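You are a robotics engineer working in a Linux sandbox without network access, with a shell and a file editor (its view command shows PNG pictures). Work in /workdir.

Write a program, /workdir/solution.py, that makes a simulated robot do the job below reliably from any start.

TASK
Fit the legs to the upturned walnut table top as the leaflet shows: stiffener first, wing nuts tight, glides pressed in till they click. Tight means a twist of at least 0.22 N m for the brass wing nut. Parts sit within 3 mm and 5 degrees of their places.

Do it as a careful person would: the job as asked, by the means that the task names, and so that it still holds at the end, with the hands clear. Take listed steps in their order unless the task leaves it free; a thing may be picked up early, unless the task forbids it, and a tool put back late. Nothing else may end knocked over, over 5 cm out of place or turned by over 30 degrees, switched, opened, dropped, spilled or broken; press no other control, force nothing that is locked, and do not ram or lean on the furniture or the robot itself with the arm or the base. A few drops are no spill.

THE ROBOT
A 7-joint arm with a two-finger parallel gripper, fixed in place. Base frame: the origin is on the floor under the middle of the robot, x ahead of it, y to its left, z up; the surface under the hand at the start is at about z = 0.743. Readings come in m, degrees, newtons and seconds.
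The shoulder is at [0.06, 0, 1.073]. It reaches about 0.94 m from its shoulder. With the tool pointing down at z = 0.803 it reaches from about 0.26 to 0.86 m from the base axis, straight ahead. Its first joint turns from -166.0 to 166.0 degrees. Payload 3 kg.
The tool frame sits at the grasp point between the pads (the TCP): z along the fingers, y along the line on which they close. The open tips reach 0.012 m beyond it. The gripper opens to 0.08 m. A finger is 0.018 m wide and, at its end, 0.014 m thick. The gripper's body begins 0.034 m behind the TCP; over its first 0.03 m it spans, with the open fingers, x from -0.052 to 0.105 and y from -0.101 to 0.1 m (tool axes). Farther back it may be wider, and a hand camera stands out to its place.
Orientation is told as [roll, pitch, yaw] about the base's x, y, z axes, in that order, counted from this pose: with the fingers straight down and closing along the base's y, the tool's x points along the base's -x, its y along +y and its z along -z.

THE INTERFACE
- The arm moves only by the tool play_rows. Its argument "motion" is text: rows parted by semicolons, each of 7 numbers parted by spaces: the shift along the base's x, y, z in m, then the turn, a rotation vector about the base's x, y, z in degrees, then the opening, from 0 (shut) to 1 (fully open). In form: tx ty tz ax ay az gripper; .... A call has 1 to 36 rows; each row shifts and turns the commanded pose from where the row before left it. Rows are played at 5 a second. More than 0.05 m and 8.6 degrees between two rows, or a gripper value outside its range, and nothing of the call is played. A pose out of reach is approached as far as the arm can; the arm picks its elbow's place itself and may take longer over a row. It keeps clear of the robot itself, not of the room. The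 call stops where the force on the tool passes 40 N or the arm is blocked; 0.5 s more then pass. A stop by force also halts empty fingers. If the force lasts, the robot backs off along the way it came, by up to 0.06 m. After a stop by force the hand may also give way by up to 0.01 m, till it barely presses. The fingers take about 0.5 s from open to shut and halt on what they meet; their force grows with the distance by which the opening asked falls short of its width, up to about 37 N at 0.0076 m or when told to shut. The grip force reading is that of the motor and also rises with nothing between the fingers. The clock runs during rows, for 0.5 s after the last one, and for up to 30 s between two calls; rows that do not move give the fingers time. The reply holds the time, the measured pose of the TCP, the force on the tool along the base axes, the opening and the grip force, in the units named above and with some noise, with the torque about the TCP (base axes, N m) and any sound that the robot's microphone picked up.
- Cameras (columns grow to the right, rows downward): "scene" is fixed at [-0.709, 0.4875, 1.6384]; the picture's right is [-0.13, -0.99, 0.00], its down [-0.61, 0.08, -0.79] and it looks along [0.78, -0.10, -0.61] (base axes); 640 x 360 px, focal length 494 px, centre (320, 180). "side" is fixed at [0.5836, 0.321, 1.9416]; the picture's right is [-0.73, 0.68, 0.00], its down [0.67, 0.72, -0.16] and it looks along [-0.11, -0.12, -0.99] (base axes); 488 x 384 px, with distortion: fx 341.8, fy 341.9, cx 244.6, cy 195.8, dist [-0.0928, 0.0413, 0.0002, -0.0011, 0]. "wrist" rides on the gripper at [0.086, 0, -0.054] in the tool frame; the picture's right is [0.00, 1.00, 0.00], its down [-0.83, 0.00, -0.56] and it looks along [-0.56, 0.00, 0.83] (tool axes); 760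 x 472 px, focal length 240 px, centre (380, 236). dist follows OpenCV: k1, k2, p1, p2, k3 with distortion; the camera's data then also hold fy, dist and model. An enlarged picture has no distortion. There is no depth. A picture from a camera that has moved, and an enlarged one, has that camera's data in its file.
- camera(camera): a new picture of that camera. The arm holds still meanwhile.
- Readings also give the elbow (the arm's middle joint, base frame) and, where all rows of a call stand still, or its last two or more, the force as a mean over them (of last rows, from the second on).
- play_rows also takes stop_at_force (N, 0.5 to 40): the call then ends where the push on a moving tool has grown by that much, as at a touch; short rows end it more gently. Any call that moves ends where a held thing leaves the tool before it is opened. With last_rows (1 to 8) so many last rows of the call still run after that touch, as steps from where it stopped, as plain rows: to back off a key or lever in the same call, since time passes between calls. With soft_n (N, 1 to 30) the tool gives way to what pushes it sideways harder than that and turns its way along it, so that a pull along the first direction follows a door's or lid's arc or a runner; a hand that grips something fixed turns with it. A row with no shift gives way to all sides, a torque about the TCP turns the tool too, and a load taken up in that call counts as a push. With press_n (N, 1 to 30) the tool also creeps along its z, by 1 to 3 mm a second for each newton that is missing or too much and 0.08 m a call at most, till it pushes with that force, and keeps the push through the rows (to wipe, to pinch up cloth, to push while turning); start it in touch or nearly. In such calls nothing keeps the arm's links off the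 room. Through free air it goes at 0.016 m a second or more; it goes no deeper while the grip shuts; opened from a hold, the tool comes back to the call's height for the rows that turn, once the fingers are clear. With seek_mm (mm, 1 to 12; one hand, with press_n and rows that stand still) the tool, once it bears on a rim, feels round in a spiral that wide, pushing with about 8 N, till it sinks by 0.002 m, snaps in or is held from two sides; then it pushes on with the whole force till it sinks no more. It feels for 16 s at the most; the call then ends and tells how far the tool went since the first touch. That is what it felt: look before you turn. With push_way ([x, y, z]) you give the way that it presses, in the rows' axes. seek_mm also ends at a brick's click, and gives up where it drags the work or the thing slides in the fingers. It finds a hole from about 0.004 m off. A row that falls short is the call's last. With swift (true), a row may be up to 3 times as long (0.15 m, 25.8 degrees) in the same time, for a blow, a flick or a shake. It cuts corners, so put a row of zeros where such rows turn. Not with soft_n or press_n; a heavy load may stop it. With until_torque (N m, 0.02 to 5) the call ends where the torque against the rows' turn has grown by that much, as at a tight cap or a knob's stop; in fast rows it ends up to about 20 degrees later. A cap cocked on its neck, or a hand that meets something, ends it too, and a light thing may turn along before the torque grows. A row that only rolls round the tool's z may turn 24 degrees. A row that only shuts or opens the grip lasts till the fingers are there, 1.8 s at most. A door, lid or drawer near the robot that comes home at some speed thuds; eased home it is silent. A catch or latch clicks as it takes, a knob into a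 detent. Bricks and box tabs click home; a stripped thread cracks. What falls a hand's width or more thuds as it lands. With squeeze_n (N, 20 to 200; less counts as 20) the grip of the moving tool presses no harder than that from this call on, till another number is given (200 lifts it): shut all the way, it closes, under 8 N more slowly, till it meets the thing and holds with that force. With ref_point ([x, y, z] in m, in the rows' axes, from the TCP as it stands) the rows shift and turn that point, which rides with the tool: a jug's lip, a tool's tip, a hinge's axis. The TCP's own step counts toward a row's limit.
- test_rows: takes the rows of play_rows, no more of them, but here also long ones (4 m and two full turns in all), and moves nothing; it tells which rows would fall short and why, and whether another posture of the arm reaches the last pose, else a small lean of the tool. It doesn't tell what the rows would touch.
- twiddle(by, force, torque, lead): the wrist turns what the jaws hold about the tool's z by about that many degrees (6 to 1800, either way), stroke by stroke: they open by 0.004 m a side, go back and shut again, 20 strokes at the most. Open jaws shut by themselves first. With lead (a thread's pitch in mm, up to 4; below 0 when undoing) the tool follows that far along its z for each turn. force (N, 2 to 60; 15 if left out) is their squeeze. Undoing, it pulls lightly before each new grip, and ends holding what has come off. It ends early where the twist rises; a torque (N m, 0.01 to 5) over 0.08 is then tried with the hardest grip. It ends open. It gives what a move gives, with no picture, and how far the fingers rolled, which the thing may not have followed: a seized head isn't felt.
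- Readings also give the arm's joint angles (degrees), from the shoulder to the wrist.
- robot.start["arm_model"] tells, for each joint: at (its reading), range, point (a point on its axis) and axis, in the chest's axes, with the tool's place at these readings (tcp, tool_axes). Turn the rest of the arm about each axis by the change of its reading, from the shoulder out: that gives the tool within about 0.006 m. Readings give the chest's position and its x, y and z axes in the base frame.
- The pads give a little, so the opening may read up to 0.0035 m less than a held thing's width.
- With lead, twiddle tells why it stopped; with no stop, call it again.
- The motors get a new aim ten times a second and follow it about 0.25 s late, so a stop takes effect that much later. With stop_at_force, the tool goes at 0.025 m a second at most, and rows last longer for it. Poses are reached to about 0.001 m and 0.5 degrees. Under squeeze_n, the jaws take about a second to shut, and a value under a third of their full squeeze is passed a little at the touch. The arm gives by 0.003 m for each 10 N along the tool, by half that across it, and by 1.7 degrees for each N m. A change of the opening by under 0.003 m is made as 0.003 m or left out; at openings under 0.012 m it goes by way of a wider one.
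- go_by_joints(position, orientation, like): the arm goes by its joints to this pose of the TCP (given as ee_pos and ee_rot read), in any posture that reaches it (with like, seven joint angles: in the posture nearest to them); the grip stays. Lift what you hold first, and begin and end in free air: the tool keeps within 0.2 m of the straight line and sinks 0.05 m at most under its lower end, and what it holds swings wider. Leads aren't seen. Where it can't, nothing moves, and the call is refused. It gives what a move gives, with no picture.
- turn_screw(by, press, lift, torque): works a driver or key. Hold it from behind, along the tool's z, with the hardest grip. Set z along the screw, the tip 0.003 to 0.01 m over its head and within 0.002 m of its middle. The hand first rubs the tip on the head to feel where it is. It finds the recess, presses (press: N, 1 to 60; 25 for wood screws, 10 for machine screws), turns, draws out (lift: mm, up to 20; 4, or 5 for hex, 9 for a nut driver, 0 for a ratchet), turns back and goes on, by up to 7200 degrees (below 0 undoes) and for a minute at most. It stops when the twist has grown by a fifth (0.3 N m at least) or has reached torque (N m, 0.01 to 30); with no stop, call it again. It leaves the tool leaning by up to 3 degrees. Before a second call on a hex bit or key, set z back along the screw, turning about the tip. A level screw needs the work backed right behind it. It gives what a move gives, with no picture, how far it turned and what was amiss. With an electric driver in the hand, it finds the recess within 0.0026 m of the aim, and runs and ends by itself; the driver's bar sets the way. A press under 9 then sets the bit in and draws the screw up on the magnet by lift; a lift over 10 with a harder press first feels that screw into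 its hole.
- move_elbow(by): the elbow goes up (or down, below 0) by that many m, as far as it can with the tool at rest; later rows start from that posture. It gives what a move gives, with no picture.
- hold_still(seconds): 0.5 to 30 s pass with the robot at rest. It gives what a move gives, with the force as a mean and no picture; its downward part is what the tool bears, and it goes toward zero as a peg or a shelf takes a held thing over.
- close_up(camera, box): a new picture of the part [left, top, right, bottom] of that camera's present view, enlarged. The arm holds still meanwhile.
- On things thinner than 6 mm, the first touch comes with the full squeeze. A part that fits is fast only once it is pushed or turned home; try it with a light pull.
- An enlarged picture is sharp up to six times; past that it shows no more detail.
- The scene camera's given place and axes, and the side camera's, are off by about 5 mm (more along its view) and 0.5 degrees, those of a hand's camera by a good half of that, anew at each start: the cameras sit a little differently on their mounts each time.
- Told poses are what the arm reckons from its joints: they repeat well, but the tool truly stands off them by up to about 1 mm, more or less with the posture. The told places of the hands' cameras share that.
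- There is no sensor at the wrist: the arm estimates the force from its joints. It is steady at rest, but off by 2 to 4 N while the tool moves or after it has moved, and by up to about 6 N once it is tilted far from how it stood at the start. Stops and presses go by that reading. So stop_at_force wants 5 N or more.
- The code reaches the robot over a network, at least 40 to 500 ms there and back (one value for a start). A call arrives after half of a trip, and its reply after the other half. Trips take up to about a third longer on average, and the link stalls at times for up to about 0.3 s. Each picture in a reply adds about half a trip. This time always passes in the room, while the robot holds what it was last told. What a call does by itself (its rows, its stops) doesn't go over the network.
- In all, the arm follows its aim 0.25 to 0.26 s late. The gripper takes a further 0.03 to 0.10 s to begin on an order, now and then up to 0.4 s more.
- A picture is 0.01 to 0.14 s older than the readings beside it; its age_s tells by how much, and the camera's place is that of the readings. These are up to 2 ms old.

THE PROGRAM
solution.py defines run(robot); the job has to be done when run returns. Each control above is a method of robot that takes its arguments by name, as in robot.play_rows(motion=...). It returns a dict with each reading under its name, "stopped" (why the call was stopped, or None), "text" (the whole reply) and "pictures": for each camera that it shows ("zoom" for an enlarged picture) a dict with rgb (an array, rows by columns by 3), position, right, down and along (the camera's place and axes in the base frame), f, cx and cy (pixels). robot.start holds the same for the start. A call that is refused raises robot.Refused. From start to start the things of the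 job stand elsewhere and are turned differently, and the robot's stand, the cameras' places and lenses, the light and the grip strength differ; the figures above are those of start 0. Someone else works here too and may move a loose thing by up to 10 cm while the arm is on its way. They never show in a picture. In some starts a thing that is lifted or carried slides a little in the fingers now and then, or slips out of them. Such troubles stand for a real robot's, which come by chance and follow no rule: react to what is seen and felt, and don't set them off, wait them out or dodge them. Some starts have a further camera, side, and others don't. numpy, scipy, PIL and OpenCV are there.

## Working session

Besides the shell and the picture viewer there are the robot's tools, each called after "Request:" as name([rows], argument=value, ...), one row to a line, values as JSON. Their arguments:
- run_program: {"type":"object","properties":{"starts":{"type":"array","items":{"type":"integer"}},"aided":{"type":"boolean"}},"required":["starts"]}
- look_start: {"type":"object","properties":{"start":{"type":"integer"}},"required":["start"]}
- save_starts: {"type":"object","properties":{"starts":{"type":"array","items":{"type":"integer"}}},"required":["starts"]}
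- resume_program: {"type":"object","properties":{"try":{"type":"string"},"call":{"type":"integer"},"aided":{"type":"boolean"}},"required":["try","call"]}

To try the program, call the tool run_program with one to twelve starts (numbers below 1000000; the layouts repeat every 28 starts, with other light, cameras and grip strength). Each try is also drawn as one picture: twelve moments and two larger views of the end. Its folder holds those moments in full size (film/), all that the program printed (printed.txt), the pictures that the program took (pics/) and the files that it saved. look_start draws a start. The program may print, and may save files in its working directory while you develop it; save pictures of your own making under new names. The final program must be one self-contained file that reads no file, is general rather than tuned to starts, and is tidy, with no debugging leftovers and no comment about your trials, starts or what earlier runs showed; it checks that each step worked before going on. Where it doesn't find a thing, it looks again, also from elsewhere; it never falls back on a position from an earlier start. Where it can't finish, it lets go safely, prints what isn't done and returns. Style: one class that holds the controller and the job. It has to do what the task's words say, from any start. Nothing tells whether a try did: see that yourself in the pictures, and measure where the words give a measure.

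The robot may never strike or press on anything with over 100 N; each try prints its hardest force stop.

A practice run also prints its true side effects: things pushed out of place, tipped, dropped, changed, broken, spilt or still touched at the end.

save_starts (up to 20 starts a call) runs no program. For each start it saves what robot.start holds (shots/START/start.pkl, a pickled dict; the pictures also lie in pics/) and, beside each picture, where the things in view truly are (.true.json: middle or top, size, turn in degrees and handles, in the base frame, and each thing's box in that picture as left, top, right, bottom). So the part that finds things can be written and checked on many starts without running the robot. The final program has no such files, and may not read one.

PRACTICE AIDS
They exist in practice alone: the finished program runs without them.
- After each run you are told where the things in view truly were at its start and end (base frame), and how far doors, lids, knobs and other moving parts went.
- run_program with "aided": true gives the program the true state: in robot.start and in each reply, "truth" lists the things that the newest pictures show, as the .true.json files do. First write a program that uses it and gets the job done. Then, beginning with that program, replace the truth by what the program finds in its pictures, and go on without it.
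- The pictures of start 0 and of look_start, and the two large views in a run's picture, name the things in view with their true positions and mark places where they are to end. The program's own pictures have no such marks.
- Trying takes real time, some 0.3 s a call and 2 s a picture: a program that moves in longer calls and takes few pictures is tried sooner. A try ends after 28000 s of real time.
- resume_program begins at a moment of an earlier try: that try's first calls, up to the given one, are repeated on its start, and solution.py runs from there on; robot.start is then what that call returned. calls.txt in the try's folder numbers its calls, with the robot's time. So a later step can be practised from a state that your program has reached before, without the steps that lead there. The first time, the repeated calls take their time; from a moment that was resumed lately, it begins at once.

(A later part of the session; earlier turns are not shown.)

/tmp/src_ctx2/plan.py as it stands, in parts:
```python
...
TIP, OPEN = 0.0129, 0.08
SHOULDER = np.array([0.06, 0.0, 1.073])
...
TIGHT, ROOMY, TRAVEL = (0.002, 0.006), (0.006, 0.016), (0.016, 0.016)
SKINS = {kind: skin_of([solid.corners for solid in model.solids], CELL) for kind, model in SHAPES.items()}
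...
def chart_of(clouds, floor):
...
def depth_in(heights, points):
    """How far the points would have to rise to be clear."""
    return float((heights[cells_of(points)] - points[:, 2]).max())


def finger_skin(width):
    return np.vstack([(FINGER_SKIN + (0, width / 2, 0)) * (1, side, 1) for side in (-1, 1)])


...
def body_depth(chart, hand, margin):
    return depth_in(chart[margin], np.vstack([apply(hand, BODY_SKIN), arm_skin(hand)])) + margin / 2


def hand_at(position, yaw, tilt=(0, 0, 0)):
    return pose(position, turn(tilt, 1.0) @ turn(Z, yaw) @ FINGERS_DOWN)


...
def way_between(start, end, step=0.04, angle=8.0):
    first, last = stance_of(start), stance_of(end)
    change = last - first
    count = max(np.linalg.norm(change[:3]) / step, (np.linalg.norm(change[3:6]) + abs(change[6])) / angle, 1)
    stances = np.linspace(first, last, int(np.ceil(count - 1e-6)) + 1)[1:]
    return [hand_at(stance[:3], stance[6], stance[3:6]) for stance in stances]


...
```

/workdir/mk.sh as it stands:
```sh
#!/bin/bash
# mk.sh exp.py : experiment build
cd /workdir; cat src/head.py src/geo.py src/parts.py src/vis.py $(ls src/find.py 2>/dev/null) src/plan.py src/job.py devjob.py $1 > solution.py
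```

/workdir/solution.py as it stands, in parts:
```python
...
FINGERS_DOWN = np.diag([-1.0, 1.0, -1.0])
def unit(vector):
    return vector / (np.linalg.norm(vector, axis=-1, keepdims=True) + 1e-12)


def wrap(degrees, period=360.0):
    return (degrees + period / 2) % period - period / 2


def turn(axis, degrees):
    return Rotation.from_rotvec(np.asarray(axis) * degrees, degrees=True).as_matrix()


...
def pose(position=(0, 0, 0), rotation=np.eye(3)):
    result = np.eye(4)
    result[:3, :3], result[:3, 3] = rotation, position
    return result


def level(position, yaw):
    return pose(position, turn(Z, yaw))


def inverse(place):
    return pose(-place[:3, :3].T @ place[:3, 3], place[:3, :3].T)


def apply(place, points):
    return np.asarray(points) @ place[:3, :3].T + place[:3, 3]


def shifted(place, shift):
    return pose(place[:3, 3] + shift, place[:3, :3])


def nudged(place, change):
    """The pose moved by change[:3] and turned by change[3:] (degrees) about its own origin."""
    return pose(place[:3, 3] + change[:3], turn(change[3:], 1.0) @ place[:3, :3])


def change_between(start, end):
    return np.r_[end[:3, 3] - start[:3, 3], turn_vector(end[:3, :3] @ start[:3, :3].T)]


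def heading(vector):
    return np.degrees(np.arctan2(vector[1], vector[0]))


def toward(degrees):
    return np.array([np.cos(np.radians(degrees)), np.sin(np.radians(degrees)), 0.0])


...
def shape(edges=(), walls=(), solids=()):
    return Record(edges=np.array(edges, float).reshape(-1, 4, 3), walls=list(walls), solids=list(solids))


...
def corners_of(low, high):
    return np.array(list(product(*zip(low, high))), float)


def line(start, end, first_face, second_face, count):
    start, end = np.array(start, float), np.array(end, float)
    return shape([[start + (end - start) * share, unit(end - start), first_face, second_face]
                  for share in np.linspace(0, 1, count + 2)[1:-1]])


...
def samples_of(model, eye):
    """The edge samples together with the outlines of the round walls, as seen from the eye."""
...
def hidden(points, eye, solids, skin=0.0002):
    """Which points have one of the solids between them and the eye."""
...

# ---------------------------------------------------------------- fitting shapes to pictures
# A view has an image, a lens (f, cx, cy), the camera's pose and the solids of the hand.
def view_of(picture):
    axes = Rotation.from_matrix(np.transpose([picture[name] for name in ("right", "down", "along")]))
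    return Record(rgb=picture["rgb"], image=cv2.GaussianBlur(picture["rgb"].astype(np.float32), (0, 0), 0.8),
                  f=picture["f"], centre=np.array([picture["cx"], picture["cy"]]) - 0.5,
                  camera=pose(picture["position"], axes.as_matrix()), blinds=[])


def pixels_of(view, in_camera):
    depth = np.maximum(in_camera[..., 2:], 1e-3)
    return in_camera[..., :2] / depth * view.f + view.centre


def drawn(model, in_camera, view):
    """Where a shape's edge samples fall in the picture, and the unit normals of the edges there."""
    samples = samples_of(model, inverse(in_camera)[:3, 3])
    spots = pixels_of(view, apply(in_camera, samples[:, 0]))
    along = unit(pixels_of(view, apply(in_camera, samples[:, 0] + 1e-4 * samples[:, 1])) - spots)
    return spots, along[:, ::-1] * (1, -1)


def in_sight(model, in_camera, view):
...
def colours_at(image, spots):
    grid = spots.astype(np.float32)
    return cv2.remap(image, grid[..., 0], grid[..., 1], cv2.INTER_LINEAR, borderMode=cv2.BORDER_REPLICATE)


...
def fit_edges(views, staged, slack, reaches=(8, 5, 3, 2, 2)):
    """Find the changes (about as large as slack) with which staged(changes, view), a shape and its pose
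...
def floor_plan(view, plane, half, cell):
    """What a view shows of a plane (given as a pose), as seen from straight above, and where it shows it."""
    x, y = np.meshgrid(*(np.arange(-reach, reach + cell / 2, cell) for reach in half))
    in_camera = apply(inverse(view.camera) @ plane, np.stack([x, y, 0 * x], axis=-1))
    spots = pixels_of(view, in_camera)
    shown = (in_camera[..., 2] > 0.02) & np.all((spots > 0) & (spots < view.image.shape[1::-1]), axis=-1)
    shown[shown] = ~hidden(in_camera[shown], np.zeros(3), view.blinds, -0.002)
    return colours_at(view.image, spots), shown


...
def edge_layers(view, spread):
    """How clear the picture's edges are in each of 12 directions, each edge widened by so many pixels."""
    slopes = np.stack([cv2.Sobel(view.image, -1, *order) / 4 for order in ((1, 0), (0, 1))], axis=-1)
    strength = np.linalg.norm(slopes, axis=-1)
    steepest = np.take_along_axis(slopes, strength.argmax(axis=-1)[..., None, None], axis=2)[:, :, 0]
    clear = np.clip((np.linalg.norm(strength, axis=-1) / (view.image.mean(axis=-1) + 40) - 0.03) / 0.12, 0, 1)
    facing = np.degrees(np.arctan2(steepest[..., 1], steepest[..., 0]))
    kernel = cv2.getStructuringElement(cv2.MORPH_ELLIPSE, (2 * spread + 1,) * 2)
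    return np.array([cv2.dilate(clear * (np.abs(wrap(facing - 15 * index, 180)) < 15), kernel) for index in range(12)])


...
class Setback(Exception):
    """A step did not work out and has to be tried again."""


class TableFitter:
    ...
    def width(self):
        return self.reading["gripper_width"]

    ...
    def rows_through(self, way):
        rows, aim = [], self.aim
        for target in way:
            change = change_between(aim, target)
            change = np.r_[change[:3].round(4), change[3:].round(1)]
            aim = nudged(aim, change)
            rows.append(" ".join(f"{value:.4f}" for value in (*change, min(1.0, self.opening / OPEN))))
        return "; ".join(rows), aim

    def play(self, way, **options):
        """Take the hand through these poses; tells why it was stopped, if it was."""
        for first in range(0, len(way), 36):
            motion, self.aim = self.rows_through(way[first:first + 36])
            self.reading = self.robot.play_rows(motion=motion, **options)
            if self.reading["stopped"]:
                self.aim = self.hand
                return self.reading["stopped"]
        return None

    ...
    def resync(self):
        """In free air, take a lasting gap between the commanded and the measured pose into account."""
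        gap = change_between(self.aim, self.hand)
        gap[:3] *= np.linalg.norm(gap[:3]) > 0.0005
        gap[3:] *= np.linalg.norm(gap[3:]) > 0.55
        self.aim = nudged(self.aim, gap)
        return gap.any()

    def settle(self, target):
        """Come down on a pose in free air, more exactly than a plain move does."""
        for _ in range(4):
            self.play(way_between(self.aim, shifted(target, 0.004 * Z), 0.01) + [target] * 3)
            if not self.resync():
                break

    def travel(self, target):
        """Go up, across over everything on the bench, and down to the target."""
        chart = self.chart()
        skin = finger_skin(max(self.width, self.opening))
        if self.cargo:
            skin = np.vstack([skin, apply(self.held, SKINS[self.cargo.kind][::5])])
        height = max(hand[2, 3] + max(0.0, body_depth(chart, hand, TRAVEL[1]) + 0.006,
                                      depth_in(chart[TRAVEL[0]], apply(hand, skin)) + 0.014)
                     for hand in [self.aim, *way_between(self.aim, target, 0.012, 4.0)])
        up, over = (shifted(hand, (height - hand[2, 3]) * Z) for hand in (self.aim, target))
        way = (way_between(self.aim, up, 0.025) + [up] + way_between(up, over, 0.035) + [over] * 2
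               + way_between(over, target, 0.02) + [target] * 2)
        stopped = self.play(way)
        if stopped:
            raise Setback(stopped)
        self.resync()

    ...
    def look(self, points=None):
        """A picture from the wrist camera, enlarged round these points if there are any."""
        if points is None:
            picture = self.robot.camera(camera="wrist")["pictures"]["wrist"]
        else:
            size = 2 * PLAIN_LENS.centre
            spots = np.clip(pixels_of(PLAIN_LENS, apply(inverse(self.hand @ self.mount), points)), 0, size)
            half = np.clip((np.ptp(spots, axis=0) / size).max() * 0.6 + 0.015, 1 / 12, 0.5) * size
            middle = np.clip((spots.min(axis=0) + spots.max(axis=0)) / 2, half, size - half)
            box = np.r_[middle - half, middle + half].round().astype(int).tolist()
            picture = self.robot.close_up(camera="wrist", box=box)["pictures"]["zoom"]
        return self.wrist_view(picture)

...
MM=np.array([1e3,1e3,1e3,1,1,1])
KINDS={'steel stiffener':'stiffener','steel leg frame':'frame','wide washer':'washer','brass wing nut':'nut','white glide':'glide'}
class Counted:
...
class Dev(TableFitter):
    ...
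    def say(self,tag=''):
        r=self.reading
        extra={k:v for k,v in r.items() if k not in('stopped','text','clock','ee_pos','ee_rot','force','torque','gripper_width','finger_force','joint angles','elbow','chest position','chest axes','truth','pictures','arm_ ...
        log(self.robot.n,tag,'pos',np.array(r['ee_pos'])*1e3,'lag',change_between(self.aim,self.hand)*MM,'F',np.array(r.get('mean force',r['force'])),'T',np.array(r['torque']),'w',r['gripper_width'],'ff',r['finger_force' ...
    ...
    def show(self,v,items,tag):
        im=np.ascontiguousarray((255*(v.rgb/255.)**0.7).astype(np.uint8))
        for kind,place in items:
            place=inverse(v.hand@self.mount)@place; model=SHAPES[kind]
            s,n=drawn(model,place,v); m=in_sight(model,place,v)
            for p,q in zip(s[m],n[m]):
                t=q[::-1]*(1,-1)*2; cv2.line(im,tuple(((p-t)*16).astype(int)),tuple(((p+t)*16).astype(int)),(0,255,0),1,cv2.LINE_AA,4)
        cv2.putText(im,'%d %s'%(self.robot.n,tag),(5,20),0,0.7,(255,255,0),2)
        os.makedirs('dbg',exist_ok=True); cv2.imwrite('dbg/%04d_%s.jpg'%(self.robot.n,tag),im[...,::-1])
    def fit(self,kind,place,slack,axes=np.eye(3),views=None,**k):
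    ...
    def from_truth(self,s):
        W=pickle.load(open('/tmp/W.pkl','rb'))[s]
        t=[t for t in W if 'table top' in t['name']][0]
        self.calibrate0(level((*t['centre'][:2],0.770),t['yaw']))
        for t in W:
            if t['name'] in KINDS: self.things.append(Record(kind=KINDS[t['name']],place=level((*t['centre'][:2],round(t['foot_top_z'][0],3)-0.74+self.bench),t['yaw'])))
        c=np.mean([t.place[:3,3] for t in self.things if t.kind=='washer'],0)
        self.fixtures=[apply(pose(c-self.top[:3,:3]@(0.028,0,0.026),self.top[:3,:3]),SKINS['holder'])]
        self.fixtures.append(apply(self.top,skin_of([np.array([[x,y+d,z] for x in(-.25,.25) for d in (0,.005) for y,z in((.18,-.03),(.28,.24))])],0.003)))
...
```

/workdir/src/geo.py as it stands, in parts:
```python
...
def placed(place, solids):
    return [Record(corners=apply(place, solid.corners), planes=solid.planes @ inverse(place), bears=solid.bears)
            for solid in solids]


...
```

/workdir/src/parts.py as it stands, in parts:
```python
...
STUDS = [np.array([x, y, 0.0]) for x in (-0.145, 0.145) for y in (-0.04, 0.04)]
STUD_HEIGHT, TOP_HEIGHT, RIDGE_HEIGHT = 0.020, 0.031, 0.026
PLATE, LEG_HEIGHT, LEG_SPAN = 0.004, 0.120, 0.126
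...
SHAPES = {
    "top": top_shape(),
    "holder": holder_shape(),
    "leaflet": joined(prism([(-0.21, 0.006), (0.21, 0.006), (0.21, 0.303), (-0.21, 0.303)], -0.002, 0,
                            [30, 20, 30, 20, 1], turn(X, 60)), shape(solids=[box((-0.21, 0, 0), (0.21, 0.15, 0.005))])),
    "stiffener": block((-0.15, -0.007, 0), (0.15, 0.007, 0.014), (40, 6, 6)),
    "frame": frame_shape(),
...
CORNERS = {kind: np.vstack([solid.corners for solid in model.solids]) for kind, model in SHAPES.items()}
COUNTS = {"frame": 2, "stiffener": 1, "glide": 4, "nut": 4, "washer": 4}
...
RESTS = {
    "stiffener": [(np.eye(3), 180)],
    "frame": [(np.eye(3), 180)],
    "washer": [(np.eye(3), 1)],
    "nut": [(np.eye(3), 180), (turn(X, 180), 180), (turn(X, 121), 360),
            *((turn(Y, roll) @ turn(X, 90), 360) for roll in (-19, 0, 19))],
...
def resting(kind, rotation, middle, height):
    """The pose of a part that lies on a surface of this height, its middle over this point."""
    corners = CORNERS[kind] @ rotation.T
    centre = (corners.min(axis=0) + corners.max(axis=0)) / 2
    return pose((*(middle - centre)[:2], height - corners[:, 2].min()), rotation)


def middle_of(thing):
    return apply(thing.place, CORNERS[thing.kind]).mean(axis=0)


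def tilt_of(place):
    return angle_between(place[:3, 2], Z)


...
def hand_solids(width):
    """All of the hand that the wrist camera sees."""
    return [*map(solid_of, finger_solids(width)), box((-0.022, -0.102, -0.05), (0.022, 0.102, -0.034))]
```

```bash
cd /workdir && cat > src/find.py <<'E'
# ---------------------------------------------------------------- finding things in pictures

def silhouette(view, solids):
    """The pixels that these solids, given in the camera's axes, take up."""
    mask = np.zeros(view.image.shape[:2], np.uint8)
    for solid in solids:
        ahead = solid.corners[:, 2] > 0.02
        front, back = solid.corners[ahead][:, None], solid.corners[~ahead]
        cuts = front + (back - front) * (front[..., 2:] - 0.02) / (front[..., 2:] - back[:, 2:])
        if ahead.any():
            spots = pixels_of(view, np.vstack([front[:, 0], cuts.reshape(-1, 3)]))
            cv2.fillConvexPoly(mask, cv2.convexHull(spots.round().astype(np.int32)), 1)
    return mask


def covered(view):
    return cv2.dilate(silhouette(view, [solid for solid in view.blinds if not solid.bears]), np.ones((5, 5), np.uint8))


def floor_plan(view, plane, half, cell):
    """What a view shows of a plane (given as a pose), as seen from straight above, and where it shows it."""
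    x, y = np.meshgrid(*(np.arange(-reach, reach + cell / 2, cell) for reach in half))
    in_camera = apply(inverse(view.camera) @ plane, np.stack([x, y, 0 * x], axis=-1))
    spots = pixels_of(view, in_camera)
    shown = (in_camera[..., 2] > 0.02) & np.all((spots > 0) & (spots < view.image.shape[1::-1]), axis=-1)
    return colours_at(view.image, spots), shown & (colours_at(covered(view), spots) == 0)


def contrasts(values, shown, inner, outer, cell, yaws):
    """By how much a rectangle stands out from the band round it, for each of its yaws and each cell."""
    cells = int(np.hypot(*outer) / cell) + 1
    offsets = np.stack(np.meshgrid(*[np.arange(-cells, cells + 1) * cell] * 2), axis=-1)
    layers = np.dstack([values * shown, shown]).astype(np.float32)
    scores = []
    for yaw in yaws:
        local = np.abs(offsets @ turn(Z, yaw)[:2, :2])
        inside = np.all(local <= inner, axis=-1)
        sums = [cv2.filter2D(layers, -1, (mask / mask.sum()).astype(np.float32), borderType=cv2.BORDER_CONSTANT)
                for mask in (inside, np.all(local <= outer, axis=-1) & ~inside)]
        within, around = (total[..., 0] / np.maximum(total[..., 1], 0.02) for total in sums)
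        scores.append((within - around) * np.sqrt(np.clip(np.minimum(sums[0][..., 1], sums[1][..., 1]), 0, 1)))
    return np.array(scores)


def peaks_of(scores, plane, half, cell, yaws, count, apart):
    """The highest scores, no two of them close together, each with its pose on the plane."""
    best, peaks = scores.max(axis=0), []
    for _ in range(count):
        row, column = np.unravel_index(best.argmax(), best.shape)
        place = level((column * cell - half[0], row * cell - half[1], 0), yaws[scores[:, row, column].argmax()])
        peaks.append((best[row, column], plane @ place))
        cv2.circle(best, (int(column), int(row)), int(apart / cell), -1.0, -1)
    return peaks


def top_guesses(views):
    """Likely poses of the walnut top, a rectangle that is redder than its surroundings."""
    plane, half, cell, yaws = pose((0.2, 0, BENCH + TOP_HEIGHT)), (0.9, 0.9), 0.008, np.arange(0, 180, 3)
    scores = 0
    for view in views:
        colours, shown = floor_plan(view, plane, half, cell)
        red = np.log(colours[..., 0] + 12) - np.log(colours[..., 1] + 12)
        red = np.clip(red - np.median(red[shown]), -0.05, 0.25)
        scores = scores + contrasts(red, shown, (0.2, 0.145), (0.24, 0.185), cell, yaws)
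    return [place for _, place in peaks_of(scores, plane, half, cell, yaws, 3, 0.25)]


def colour_clue(kind, colours, walnut):
    """How well each colour suits that kind of thing, from 0 to 1, judged against the walnut's colour."""
    logs = np.log(colours + 12) - np.log(walnut + 12)
    blue, bright = logs[..., 2] - logs[..., 0], logs[..., 1]
    if kind == "nut":
        return np.clip((-0.1 - blue) / 0.2, 0, 1)
    if kind in ("top", "holder", "bench"):
        return np.clip((0.18 - abs(blue - 0.03)) / 0.06, 0, 1)
    lit = {"frame": 0.1 - bright, "stiffener": bright + 0.6, "glide": bright + 0.1}.get(kind, bright + 0.35)
    return np.clip((blue - 0.14) / 0.12, 0, 1) * np.clip(lit / 0.2, 0, 1)


def blobs_of(kind, view, plane, walnut, count):
    """Poses on the plane where something has the colour and about the outline of that kind of part."""
    half, cell, yaws, inner, outer, apart = (0.66, 0.34), 0.002, [0], (0.009, 0.009), (0.024, 0.024), 0.022
    if kind in ("stiffener", "frame"):
        cell, yaws, apart = 0.004, np.arange(0, 180, 3), 0.08
        inner, outer = ((0.148, 0.006), (0.17, 0.022)) if kind == "stiffener" else ((0.022, 0.135), (0.04, 0.155))
    colours, shown = floor_plan(view, plane, half, cell)
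    scores = contrasts(colour_clue(kind, colours, walnut), shown, inner, outer, cell, yaws)
    return [place for score, place in peaks_of(scores, plane, half, cell, yaws, count, apart) if score > 0.22]


def colour_match(view, kind, place, walnut):
    """The share of a thing that the view shows, how much of that has its colour, and how well the two coincide."""
    in_camera = inverse(view.camera) @ place
    inside, free = silhouette(view, placed(in_camera, SHAPES[kind].solids)), covered(view) == 0
    band = 2 * int(0.005 * view.f / np.linalg.norm(in_camera[:3, 3])) + 3
    judged = (cv2.dilate(inside, np.ones((band, band), np.uint8)) > 0) & free
    clue, inside = colour_clue(kind, view.image[judged], walnut), inside[judged]
    spots = pixels_of(view, apply(in_camera, SHAPES[kind].edges[:, 0])).astype(np.float32)
    shown = cv2.remap(free.astype(np.uint8), spots[None], None, cv2.INTER_NEAREST).mean()
    common = float((clue * inside).sum())
    return Record(shown=shown, filled=common / (inside.sum() + 1), overlap=common / (np.maximum(clue, inside).sum() + 1))


def edge_layers(view, spread):
    """How clear the picture's edges are in each of 12 directions, each edge widened by so many pixels."""
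    slopes = np.stack([cv2.Sobel(view.image, -1, *order) / 4 for order in ((1, 0), (0, 1))], axis=-1)
    strength = np.linalg.norm(slopes, axis=-1)
    steepest = np.take_along_axis(slopes, strength.argmax(axis=-1)[..., None, None], axis=2)[:, :, 0]
    clear = np.clip((np.linalg.norm(strength, axis=-1) / (view.image.mean(axis=-1) + 40) - 0.03) / 0.12, 0, 1)
    facing = np.degrees(np.arctan2(steepest[..., 1], steepest[..., 0]))
    kernel = np.ones((2 * spread + 1,) * 2, np.uint8)
    return np.array([cv2.dilate(clear * (np.abs(wrap(facing - 15 * index, 180)) < 15), kernel) for index in range(12)])


def search_edges(view, model, places, reach, step, ways=(X, Y)):
    """Slide the shape two ways from each of these poses; gives where each lies best on the edges, best first."""
    offsets = np.array(list(product(np.arange(-reach, reach + step / 2, step), repeat=2))) @ np.array(ways)
    distance = np.linalg.norm(places[0][:3, 3] - view.camera[:3, 3])
    layers = edge_layers(view, int(np.ceil(0.5 * step * view.f / distance)))
    found = []
    for place in places:
        in_camera = inverse(view.camera) @ place
        seen = in_sight(model, in_camera, view)
        if seen.sum() < 12:
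            continue
        normals = drawn(model, in_camera, view)[1][seen]
        points = apply(in_camera, samples_of(model, inverse(in_camera)[:3, 3])[seen, 0])
        spots = pixels_of(view, points + (offsets @ view.camera[:3, :3])[:, None]).round().astype(int)
        columns, rows = np.clip(spots, 0, np.array(view.image.shape[1::-1]) - 1).T
        facing = (np.degrees(np.arctan2(normals[:, 1], normals[:, 0])) / 15).round().astype(int) % 12
        scores = layers[facing[:, None], rows, columns].sum(axis=0) / (seen.sum() + 6)
        found.append((scores.max(), shifted(place, offsets[scores.argmax()])))
    return [place for _, place in sorted(found, key=lambda entry: -entry[0])]


def fit_pose(views, kind, place, slack, axes=np.eye(3), reaches=(20, 12, 8, 5, 3, 2)):
    """Fit a thing's shape to the views; the slack of its pose is counted along the given axes."""
    def moved(change):
        return nudged(place, (change.reshape(2, 3) @ axes.T).ravel())

    def staged(change, view):
        return SHAPES[kind], inverse(view.camera) @ moved(change)

    change, support = fit_edges(views, staged, slack, reaches)
    return moved(change), support


E
python3 - <<'E'
s=open('/workdir/src/parts.py').read()
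s=s.replace("STUD_HEIGHT, TOP_HEIGHT, RIDGE_HEIGHT = 0.020, 0.031, 0.026","BENCH, STUD_HEIGHT, TOP_HEIGHT, RIDGE_HEIGHT = 0.74, 0.020, 0.031, 0.026")
open('/workdir/src/parts.py','w').write(s)
E
cat > src/job.py <<'E'
# ---------------------------------------------------------------- the controller and the job

MOUNT = pose((0.0861, 0, -0.0543), turn(Y, -34.216) @ turn(Z, 90))
PLAIN_LENS = Record(f=240.0, centre=np.array([380.0, 236.0]))

# Where the hand stands to look over the bench: x and y in the top's axes, and its yaw off the top's y.
STATIONS = [(0.36, -0.08, 0), (0.0, -0.08, 0), (-0.36, -0.08, 0)]
MORE_STATIONS = [(-0.2, 0.02, 40), (-0.45, 0.05, -40), (-0.2, -0.1, -70), (0.2, -0.1, 70), (0.45, 0.05, 40),
                 (0.2, 0.02, -40), (0.0, 0.05, 130)]


class Setback(Exception):
    """A step did not work out and has to be tried again."""


class TableFitter:
    def __init__(self, robot):
        self.robot, self.reading = robot, robot.start
        self.aim, self.opening, self.mount = self.hand, self.width, MOUNT
        self.things, self.walnut, self.bench_ends = [], None, [np.inf, np.inf]
        self.cargo, self.held = None, None

    # ------------------------------------------------------------ what is known

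    @property
    def hand(self):
        attitude = Rotation.from_euler("xyz", self.reading["ee_rot"], degrees=True).as_matrix()
        return pose(self.reading["ee_pos"], attitude @ FINGERS_DOWN)

    @property
    def width(self):
        return self.reading["gripper_width"]

    @property
    def top(self):
        return self.things[0].place

    @property
    def bench(self):
        return self.top[2, 3] - TOP_HEIGHT

    def all_of(self, *kinds):
        return [thing for thing in self.things if thing.kind in kinds]

    def loose(self, *kinds):
        return [thing for thing in self.all_of(*kinds) if not thing.seat and thing is not self.cargo]

    def missing(self, kind):
        return COUNTS.get(kind, 1) - len(self.all_of(kind))

    def note(self, kind, place):
        self.things.append(Record(kind=kind, place=place, seat=None))

    def forget(self, thing):
        self.things = [other for other in self.things if other is not thing]

    def chart(self, *without):
        standing = [thing for thing in self.things if not any(thing is other for other in (self.cargo, *without))]
        return chart_of([apply(thing.place, SKINS[thing.kind]) for thing in standing], self.bench)

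    # ------------------------------------------------------------ moving

    def rows_through(self, way):
        rows, aim = [], self.aim
        for target in way:
            change = change_between(aim, target)
            change = np.r_[change[:3].round(4), change[3:].round(1)]
            aim = nudged(aim, change)
            rows.append(" ".join(f"{value:.4f}" for value in (*change, min(1.0, self.opening / OPEN))))
        return "; ".join(rows), aim

    def play(self, way, **options):
        """Take the hand through these poses; tells why it was stopped, if it was."""
        for first in range(0, len(way), 36):
            motion, self.aim = self.rows_through(way[first:first + 36])
            self.reading = self.robot.play_rows(motion=motion, **options)
            if self.cargo:
                self.cargo.place = self.hand @ self.held
            if self.reading["stopped"]:
                self.aim = self.hand
                return self.reading["stopped"]
        return None

    def move(self, target, step=0.02, angle=8.0, **options):
        return self.play(way_between(self.aim, target, step, angle) + [target], **options)

    def rise(self, height, step=0.01):
        return self.move(shifted(self.aim, height * Z), step)

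    def grip(self, opening, **options):
        self.opening = opening
        return self.play([self.aim] * 2, **options)

    def resync(self):
        """In free air, take a lasting gap between the commanded and the measured pose into account."""
        gap = change_between(self.aim, self.hand)
        gap[:3] *= np.linalg.norm(gap[:3]) > 0.0005
        gap[3:] *= np.linalg.norm(gap[3:]) > 0.55
        self.aim = nudged(self.aim, gap)
        return gap.any()

    def settle(self, target):
        """Come down on a pose in free air, more exactly than a plain move does."""
        for _ in range(4):
            self.play(way_between(self.aim, shifted(target, 0.004 * Z), 0.01) + [target] * 3)
            if not self.resync():
                break

    def travel(self, target):
        """Go up, across over everything on the bench, and down to the target."""
        chart = self.chart()
        skin = finger_skin(max(self.width, self.opening))
        if self.cargo:
            skin = np.vstack([skin, apply(self.held, SKINS[self.cargo.kind][::5])])
        height = max(hand[2, 3] + max(0.0, body_depth(chart, hand, TRAVEL[1]) + 0.006,
                                      depth_in(chart[TRAVEL[0]], apply(hand, skin)) + 0.014)
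                     for hand in [self.aim, *way_between(self.aim, target, 0.012, 4.0)])
        up, over = (shifted(hand, (height - hand[2, 3]) * Z) for hand in (self.aim, target))
        way = (way_between(self.aim, up, 0.025) + [up] + way_between(up, over, 0.035) + [over] * 2
               + way_between(over, target, 0.02) + [target] * 2)
        stopped = self.play(way)
        if stopped:
            raise Setback(stopped)
        self.resync()

    # ------------------------------------------------------------ looking

    def wrist_view(self, picture):
        view = view_of(picture)
        view.hand, view.camera = self.hand, self.hand @ self.mount
        view.blinds = placed(inverse(self.mount), hand_solids(self.width))
        return view

    def look(self, points=None):
        """A picture from the wrist camera, enlarged round these points if there are any."""
        if points is None:
            return self.wrist_view(self.robot.camera(camera="wrist")["pictures"]["wrist"])
        size = 2 * PLAIN_LENS.centre
        spots = np.clip(pixels_of(PLAIN_LENS, apply(inverse(self.hand @ self.mount), points)), 0, size)
        half = np.clip((np.ptp(spots, axis=0) / size).max() * 0.6 + 0.015, 1 / 12, 0.5) * size
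        middle = np.clip((spots.min(axis=0) + spots.max(axis=0)) / 2, half, size - half)
        frame = np.r_[middle - half, middle + half].round().astype(int).tolist()
        return self.wrist_view(self.robot.close_up(camera="wrist", box=frame)["pictures"]["zoom"])

    def masked(self, view, without=None):
        """The view together with all the known things that may hide something in it."""
        solids = [solid for thing in self.things if thing is not without
                  for solid in placed(inverse(view.camera) @ thing.place, SHAPES[thing.kind].solids)]
        return Record(**{**vars(view), "blinds": view.blinds + solids})

    def locate(self, kind, view, guesses, reach, step):
        """The pose near one of the guesses at which a thing agrees best with the view, or None if none does."""
        slack = (step, step, 0.001, 0, 0, 4) if kind not in ("nut", "glide") else (step, step, 0.0007, 1, 1, 6)
        pixels = 2 * step * view.f / np.linalg.norm(guesses[0][:3, 3] - view.camera[:3, 3])
        best, best_merit = None, 0.0
        for guess in search_edges(view, SHAPES[kind], guesses, reach, step)[:6 if kind in COUNTS else 2]:
            place, support = fit_pose([view], kind, guess, slack, reaches=np.geomspace(max(pixels, 3), 2, 4).round())
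            merit = self.merit_of(view, kind, place, support)
            if merit > best_merit:
                best, best_merit = place, merit
        return best

    def merit_of(self, view, kind, place, support):
        if kind not in COUNTS:
            return support * (support > 0.5)
        match = colour_match(view, kind, place, self.walnut)
        if match.shown < 0.45 or support < 0.4 or match.overlap < 0.45:
            return 0.0
        return support + match.overlap + 0.05 * (tilt_of(place) < 10)

    def identify(self, kind, blob, without=None):
        """Enlarge a spot and find how a part of that kind lies there."""
        long = kind in ("frame", "stiffener")
        around = apply(blob, CORNERS[kind]) if long else blob[:3, 3] + corners_of((-0.022,) * 3, (0.022,) * 3)
        view = self.masked(self.look(around), without)
        eye, spot = view.camera[:3, 3], blob[:3, 3]
        beds = {self.bench, self.bench + RIDGE_HEIGHT * (kind == "washer" and self.missing("holder"))}
        for thing in self.all_of("top", "holder"):
            beds |= {round(solid.corners[:, 2].max(), 4) + 0.001 * (thing.kind == "top")
                     for solid in placed(thing.place, SHAPES[thing.kind].solids)
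                     if solid.bears and hidden(spot[None], eye, [solid], -0.008)[0]}
        guesses = []
        for bed, (rotation, period) in product(beds, RESTS[kind]):
            height = bed + min(np.ptp(CORNERS[kind] @ rotation[2]) / 2, 0.01)
            middle = eye + (spot - eye) * (height - eye[2]) / (spot[2] - eye[2])
            yaws = heading(blob[:3, 0]) + np.arange(-4.5, 5, 1.5) if long else range(0, period, 12)
            guesses += [resting(kind, turn(Z, yaw) @ rotation, middle, bed) for yaw in yaws]
        return self.locate(kind, view, guesses, *((0.03, 0.002) if long else (0.012, 0.001)))

    def scan(self):
        """Check the loose parts in view against a new picture, and look in it for those that are missing."""
        view, doubted = self.look(), []
        for thing in self.loose(*COUNTS):
            match = colour_match(self.masked(view, thing), thing.kind, thing.place, self.walnut)
            if match.shown > 0.6 and match.overlap < 0.4:
                doubted += [thing] * int(match.filled > 0.3)
                self.forget(thing)
        if self.missing("leaflet"):
            self.find_leaflet(view)
        plane = self.top @ pose((0, 0.08, 0.01 - TOP_HEIGHT))
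        for kind in filter(self.missing, COUNTS):
            for blob in blobs_of(kind, self.masked(view), plane, self.walnut, self.missing(kind) + 2):
                place = self.identify(kind, blob) if self.missing(kind) else None
                if place is not None:
                    self.note(kind, place)
        for thing in doubted:
            if self.missing(thing.kind):
                self.things.append(thing)
        if self.missing("holder"):
            self.find_holder()

    def find_leaflet(self, view):
        guesses = [self.top @ level((x, 0.24, -TOP_HEIGHT), yaw) for x in (-0.16, 0, 0.16) for yaw in range(-30, 31, 2)]
        place = self.locate("leaflet", self.masked(view), guesses, 0.085, 0.005)
        if place is not None and colour_match(self.masked(view), "leaflet", place, self.walnut).overlap > 0.5:
            self.note("leaflet", place)

    def find_holder(self):
        """The holder has the bench's colour, so it is sought under the washers that lie on its ridge."""
        washers = np.array([thing.place[:3, 3] for thing in self.loose("washer")
                            if abs(thing.place[2, 3] - self.bench - RIDGE_HEIGHT) < 0.004])
        if len(washers) < 2:
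            return
        middle, along = washers.mean(axis=0), heading(washers[-1] - washers[0])
        guesses = [level((*middle[:2], self.bench), along + yaw + skew) @ pose((-0.028, y, 0))
                   for yaw in (-90, 90) for skew in (-1, 0, 1) for y in (-0.06, -0.03, 0, 0.03, 0.06)]
        view = self.look(np.vstack([apply(guess, CORNERS["holder"]) for guess in guesses]))
        place = self.locate("holder", self.masked(view), guesses, 0.006, 0.0015)
        if place is not None:
            self.note("holder", place)

    def survey(self, kinds):
        """Look over the bench from one station after another till no part of these kinds is missing."""
        stations = sorted(STATIONS, key=lambda spot: np.linalg.norm(apply(self.top, (*spot[:2], 0)) - self.aim[:3, 3]))
        for x, y, yaw in stations + MORE_STATIONS:
            if any(map(self.missing, kinds)):
                self.opening = OPEN
                self.travel(hand_at(apply(self.top, (x, y, 0.27)), heading(self.top[:3, 1]) + yaw))
                self.scan()

    def find_top(self, guesses):
        """Look down on each guess in turn, and then all round, till the top is in view."""
        around = [pose(SHOULDER + 0.55 * toward(yaw)) for yaw in (0, 45, 90, -45, -90)]
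        self.move(shifted(self.aim, max(0.0, BENCH + 0.36 - self.aim[2, 3]) * Z), 0.025)
        for guess in guesses + around:
            way = (guess[:3, 3] - SHOULDER) * (1, 1, 0)
            spot = SHOULDER + unit(way) * np.clip(np.linalg.norm(way) - 0.1, 0.38, 0.6)
            self.move(hand_at((*spot[:2], BENCH + 0.36), heading(way)), 0.035)
            self.play([self.aim])
            view = self.look()
            rough = top_guesses([view])[0]
            place = self.locate("top", view, [rough @ level((0, 0, 0), yaw) for yaw in range(-15, 16, 2)], 0.06, 0.004)
            if place is not None:
                colours, shown = floor_plan(view, place, (0.19, 0.13), 0.004)
                self.walnut = np.median(colours[shown], axis=0)
                return place @ level((0, 0, 0), 180 * (place[:3, 1] @ way < 0)), view
        raise Setback("the table top is nowhere to be seen")

    def calibrate(self):
        """Find how the wrist camera sits on the hand, and the top exactly, from views all round the studs."""
        views = []
        for x, yaws in ((-0.145, (-60, 30, 120)), (0.145, (120, 30, -60))):
            spot = apply(self.top, (x, 0, 0))
            for yaw in yaws:
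                self.travel(hand_at(spot + (0.125 if yaw == 30 else 0.155) * Z, heading(spot - SHOULDER) + yaw))
                views.append(self.look(spot + corners_of((-0.05, -0.05, 0), (0.05, 0.05, STUD_HEIGHT))))
                if yaw == 30:
                    views.append(self.look())

        def staged(change, view):
            camera = view.hand @ self.mount @ nudged(np.eye(4), change[6:])
            return SHAPES["top"], inverse(camera) @ nudged(self.top, change[:6])

        slack = (0.003, 0.003, 0.002, 0.1, 0.1, 1, 0.003, 0.003, 0.004, 0.4, 0.4, 0.4)
        change, support = fit_edges(views, staged, slack, (30, 30, 20, 20, 12, 8, 8, 5, 3, 2, 2))
        self.mount = self.mount @ nudged(np.eye(4), change[6:])
        self.things[0].place = nudged(self.top, change[:6])
        return support

    def get_bearings(self):
        pictures = self.robot.start["pictures"]
        place, view = self.find_top(top_guesses([view_of(pictures["scene"]), self.wrist_view(pictures["wrist"])]))
        self.note("top", place)
        self.find_leaflet(view)
        if not any(self.calibrate() > 0.7 for _ in range(3)):
            raise Setback("the wrist camera's pictures don't agree with the table top")
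        for leaflet in self.all_of("leaflet"):
            self.forget(leaflet)
        self.survey([*COUNTS, "leaflet", "holder"])


E
sed -i 's/^SKINS\["top"\] = .*$//' src/plan.py
cat > devjob.py <<'E'
import pickle,time,os,json
np.set_printoptions(precision=2,suppress=True,linewidth=200)
LOG=open('log.txt','w')
def log(*a): print(*a,file=LOG,flush=True)
MM=np.array([1e3,1e3,1e3,1,1,1])
KINDS={'steel stiffener':'stiffener','steel leg frame':'frame','wide washer':'washer','brass wing nut':'nut','white glide':'glide','fittings holder':'holder'}
class Counted:
    def __init__(s,robot): s.r=robot; s.n=0; s.start=robot.start; s.Refused=robot.Refused
    def __getattr__(s,k):
        def f(**a):
            s.n+=1; return getattr(s.r,k)(**a)
        return f
def show(v,items,tag):
    im=np.ascontiguousarray((255*(v.rgb/255.)**0.7).astype(np.uint8))
    for kind,place in items:
        place=inverse(v.camera)@place; model=SHAPES[kind]
        s,n=drawn(model,place,v); m=in_sight(model,place,v)
        for p,q in zip(s[m],n[m]):
            t=q[::-1]*(1,-1)*2; cv2.line(im,tuple(((p-t)*16).astype(int)),tuple(((p+t)*16).astype(int)),(0,255,0),1,cv2.LINE_AA,4)
    cv2.putText(im,'%d %s'%(ME.robot.n,tag),(5,20),0,0.7,(255,255,0),2)
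    os.makedirs('dbg',exist_ok=True); cv2.imwrite('dbg/%04d_%s.jpg'%(ME.robot.n,tag),im[...,::-1])
class Dev(TableFitter):
    verbose=False
    def __init__(self,robot):
        global ME; ME=self
        super().__init__(Counted(robot))
    def rel(self,place):
        p=inverse(self.top)@place if self.things else place
        return '%s yaw %.0f tilt %.0f'%((p[:3,3]*1e3).round(1),heading(p[:3,0]),tilt_of(p))
    def say(self,tag=''):
        r=self.reading
        extra={k:v for k,v in r.items() if k not in('stopped','text','clock','ee_pos','ee_rot','force','torque','gripper_width','finger_force','joint angles','elbow','chest position','chest axes','truth','pictures','arm_model','mean force','stops so far') and 'joints allow' not in k}
        log(self.robot.n,tag,'pos',np.array(r['ee_pos'])*1e3,'lag',change_between(self.aim,self.hand)*MM,'F',np.array(r.get('mean force',r['force'])),'T',np.array(r['torque']),'w',r['gripper_width'],'ff',r['finger_force'],(r['stopped'] or '')[:110],extra or '')
    def play(self,way,**k):
        s=super().play(way,**k)
        if s or self.verbose or self.reading.get('heard'): self.say('STOP' if s else '')
        return s
    def merit_of(self,view,kind,place,support):
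        m=super().merit_of(view,kind,place,support)
        c=colour_match(view,kind,place,self.walnut) if self.walnut is not None else Record(shown=0,overlap=0)
        self.cands.append((m,support+c.overlap,support,c.shown,c.overlap,place)); return m
    def locate(self,kind,view,guesses,reach,step):
        self.cands=[]; t=time.time()
        p=super().locate(kind,view,guesses,reach,step)
        if self.cands:
            C=sorted(self.cands,key=lambda c:(-c[0],-c[1])); b=C[0]
            o=[c for c in C if abs(tilt_of(c[5])-tilt_of(b[5]))>15 or abs(c[5][2,3]-b[5][2,3])>0.012][:1]
            log(self.robot.n,'locate',kind,'OK' if p is not None else 'no',self.rel(b[5]),'sup %.2f shown %.2f ovl %.2f'%b[2:5],*['| 2nd %.2f %.2f tilt %.0f'%(c[2],c[4],tilt_of(c[5])) for c in o],'%.1fs'%(time.time()-t))
            show(view,[(kind,b[5])],kind+('_ok' if p is not None else '_no'))
        return p
    def forget(self,thing): log(self.robot.n,'forget',thing.kind,self.rel(thing.place)); super().forget(thing)
    def calibrate(self):
        s=super().calibrate(); log('calib',change_between(np.eye(4),inverse(MOUNT)@self.mount)*MM,s); return s
    def compare(self,s):
        W=pickle.load(open('/tmp/W.pkl','rb'))[s%28]; out=[]
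        for t in W:
            if t['name'] in KINDS:
                k=KINDS[t['name']]; c=self.all_of(k)
                def mid(th):
                    C=apply(th.place,CORNERS[k]); return (C.min(0)+C.max(0))/2
                d=min([np.linalg.norm(mid(th)[:2]-t['centre'][:2]) for th in c]+[9])
                if d>0.003: out.append('%s %.0f'%(k,d*1e3))
        print('missing',{k:self.missing(k) for k in [*COUNTS,'leaflet','holder'] if self.missing(k)},'off',out,'tilted',[(t.kind,round(tilt_of(t.place))) for t in self.things if tilt_of(t.place)>8],'calls',self.robot.n)
    def save(self,name):
        pickle.dump({k:v for k,v in self.__dict__.items() if k not in('robot','reading','cands')},open(name+'.pkl','wb')); log('SAVED',name,self.robot.n)
    def load(self,path): self.__dict__.update(pickle.load(open(path,'rb')))
E
cat > /tmp/x2.py <<'E'
def run(robot):
    c=Dev(robot); t=time.time(); c.get_bearings(); c.save('s0')
    W=pickle.load(open('/tmp/W.pkl','rb'))
    s=min(W,key=lambda s:min(np.linalg.norm(middle_of(th)[:2]-t['centre'][:2]) for t in W[s] if 'stiff' in t['name'] for th in c.all_of('stiffener')or c.things))
    c.compare(s); print('%.0fs'%(time.time()-t))
E
./mk.sh /tmp/x2.py && cd /tmp && python3 -c "exec(open('/workdir/solution.py').read())"
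```

```text
(no output)
```

Request:
run_program(starts=[0,1])

```text
start 0: the program ran to its end; ended at 90 s after 66 calls; force stops 0; side effects: none; picture: runs/020_start0/film.png
truly, at the start (base frame, m): steel stiffener middle [0.922, 0.018, 0.747], turned -153.0 degrees; steel leg frame middle [0.222, 0.44, 0.8], turned -45.0 degrees; steel leg frame middle [0.651, 0.084, 0.8], turned -48.0 degrees; wide washer middle [0.1, 0.477, 0.767], turned -46.0 degrees; wide washer middle [0.143, 0.519, 0.767], turned -46.0 degrees; wide washer middle [0.186, 0.561, 0.767], turned -46.0 degrees; wide washer middle [0.228, 0.603, 0.767], turned -46.0 degrees; brass wing nut middle [0.688, 0.02, 0.75], turned 21.0 degrees; white glide middle [0.339, 0.652, 0.75], turned -149.0 degrees; brass wing nut middle [0.799, 0.119, 0.75], turned -50.0 degrees; white glide middle [0.056, 0.399, 0.75], turned 61.0 degrees; brass wing nut middle [0.661, -0.154, 0.75], turned 149.0 degrees; white glide middle [-0.012, 0.537, 0.75], turned 122.0 degrees; brass wing nut middle [0.75, 0.04, 0.75], turned -175.0 degrees; white glide middle [0.194, 0.702, 0.753], turned -1.0 degrees; walnut table top middle [0.438, 0.269, 0.766], turned -45.0 degrees
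truly, at the end (base frame, m): steel stiffener middle [0.922, 0.018, 0.747], turned -153.0 degrees; steel leg frame middle [0.222, 0.44, 0.8], turned -45.0 degrees; steel leg frame middle [0.651, 0.084, 0.8], turned -48.0 degrees; wide washer middle [0.1, 0.477, 0.767], turned -46.0 degrees; wide washer middle [0.143, 0.519, 0.767], turned -46.0 degrees; wide washer middle [0.186, 0.561, 0.767], turned -46.0 degrees; wide washer middle [0.228, 0.603, 0.767], turned -46.0 degrees; brass wing nut middle [0.688, 0.02, 0.75], turned 21.0 degrees; white glide middle [0.339, 0.652, 0.75], turned -149.0 degrees; brass wing nut middle [0.799, 0.119, 0.75], turned -50.0 degrees; white glide middle [0.056, 0.399, 0.75], turned 61.0 degrees; brass wing nut middle [0.661, -0.154, 0.75], turned 149.0 degrees; white glide middle [-0.012, 0.537, 0.75], turned 122.0 degrees; brass wing nut middle [0.75, 0.04, 0.75], turned -175.0 degrees; white glide middle [0.194, 0.702, 0.753], turned -1.0 degrees; fittings holder middle [0.144, 0.56, 0.753], turned -46.0 degrees
missing {} off ['glide 11'] tilted [('glide', 90)] calls 66
118s

start 1: the program ran to its end; ended at 164 s after 96 calls; force stops 0; side effects: none; picture: runs/020_start1/film.png
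truly, at the start (base frame, m): steel stiffener middle [0.639, 0.21, 0.747], turned 46.0 degrees; steel leg frame middle [0.216, 0.633, 0.8], turned -47.0 degrees; steel leg frame middle [0.576, 0.236, 0.8], turned -39.0 degrees; wide washer middle [0.09, 0.61, 0.767], turned -44.0 degrees; wide washer middle [0.132, 0.653, 0.767], turned -44.0 degrees; wide washer middle [0.174, 0.696, 0.767], turned -44.0 degrees; wide washer middle [0.215, 0.739, 0.767], turned -44.0 degrees; brass wing nut middle [0.596, 0.059, 0.75], turned 3.0 degrees; white glide middle [0.113, 0.836, 0.75], turned -25.0 degrees; brass wing nut middle [0.725, 0.393, 0.75], turned 150.0 degrees; white glide middle [0.038, 0.777, 0.75], turned 68.0 degrees; brass wing nut middle [0.777, 0.178, 0.75], turned -55.0 degrees; white glide middle [0.09, 0.503, 0.75], turned 101.0 degrees; brass wing nut middle [0.66, 0.122, 0.75], turned -144.0 degrees; white glide middle [0.404, 0.726, 0.75], turned 92.0 degrees; walnut table top middle [0.403, 0.445, 0.766], turned -45.0 degrees
truly, at the end (base frame, m): steel stiffener middle [0.639, 0.21, 0.747], turned 46.0 degrees; steel leg frame middle [0.216, 0.633, 0.8], turned -47.0 degrees; steel leg frame middle [0.576, 0.236, 0.8], turned -39.0 degrees; wide washer middle [0.09, 0.61, 0.767], turned -44.0 degrees; wide washer middle [0.132, 0.653, 0.767], turned -44.0 degrees; wide washer middle [0.174, 0.696, 0.767], turned -44.0 degrees; wide washer middle [0.215, 0.739, 0.767], turned -44.0 degrees; brass wing nut middle [0.596, 0.059, 0.75], turned 3.0 degrees; white glide middle [0.113, 0.836, 0.75], turned -25.0 degrees; brass wing nut middle [0.725, 0.393, 0.75], turned 150.0 degrees; white glide middle [0.038, 0.777, 0.75], turned 68.0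 degrees; brass wing nut middle [0.777, 0.178, 0.75], turned -55.0 degrees; white glide middle [0.09, 0.503, 0.75], turned 101.0 degrees; brass wing nut middle [0.66, 0.122, 0.75], turned -144.0 degrees; white glide middle [0.404, 0.726, 0.75], turned 92.0 degrees; walnut table top middle [0.403, 0.445, 0.766], turned -45.0 degrees
missing {'holder': 1} off ['stiffener 96', 'frame 58', 'frame 55', 'washer 53', 'washer 37', 'washer 38', 'washer 38', 'nut 42', 'glide 58', 'nut 115', 'glide 60', 'nut 64', 'glide 262', 'nut 78', 'glide 182', 'holder 9000'] tilted [('glide', 180)] calls 96
201s
```

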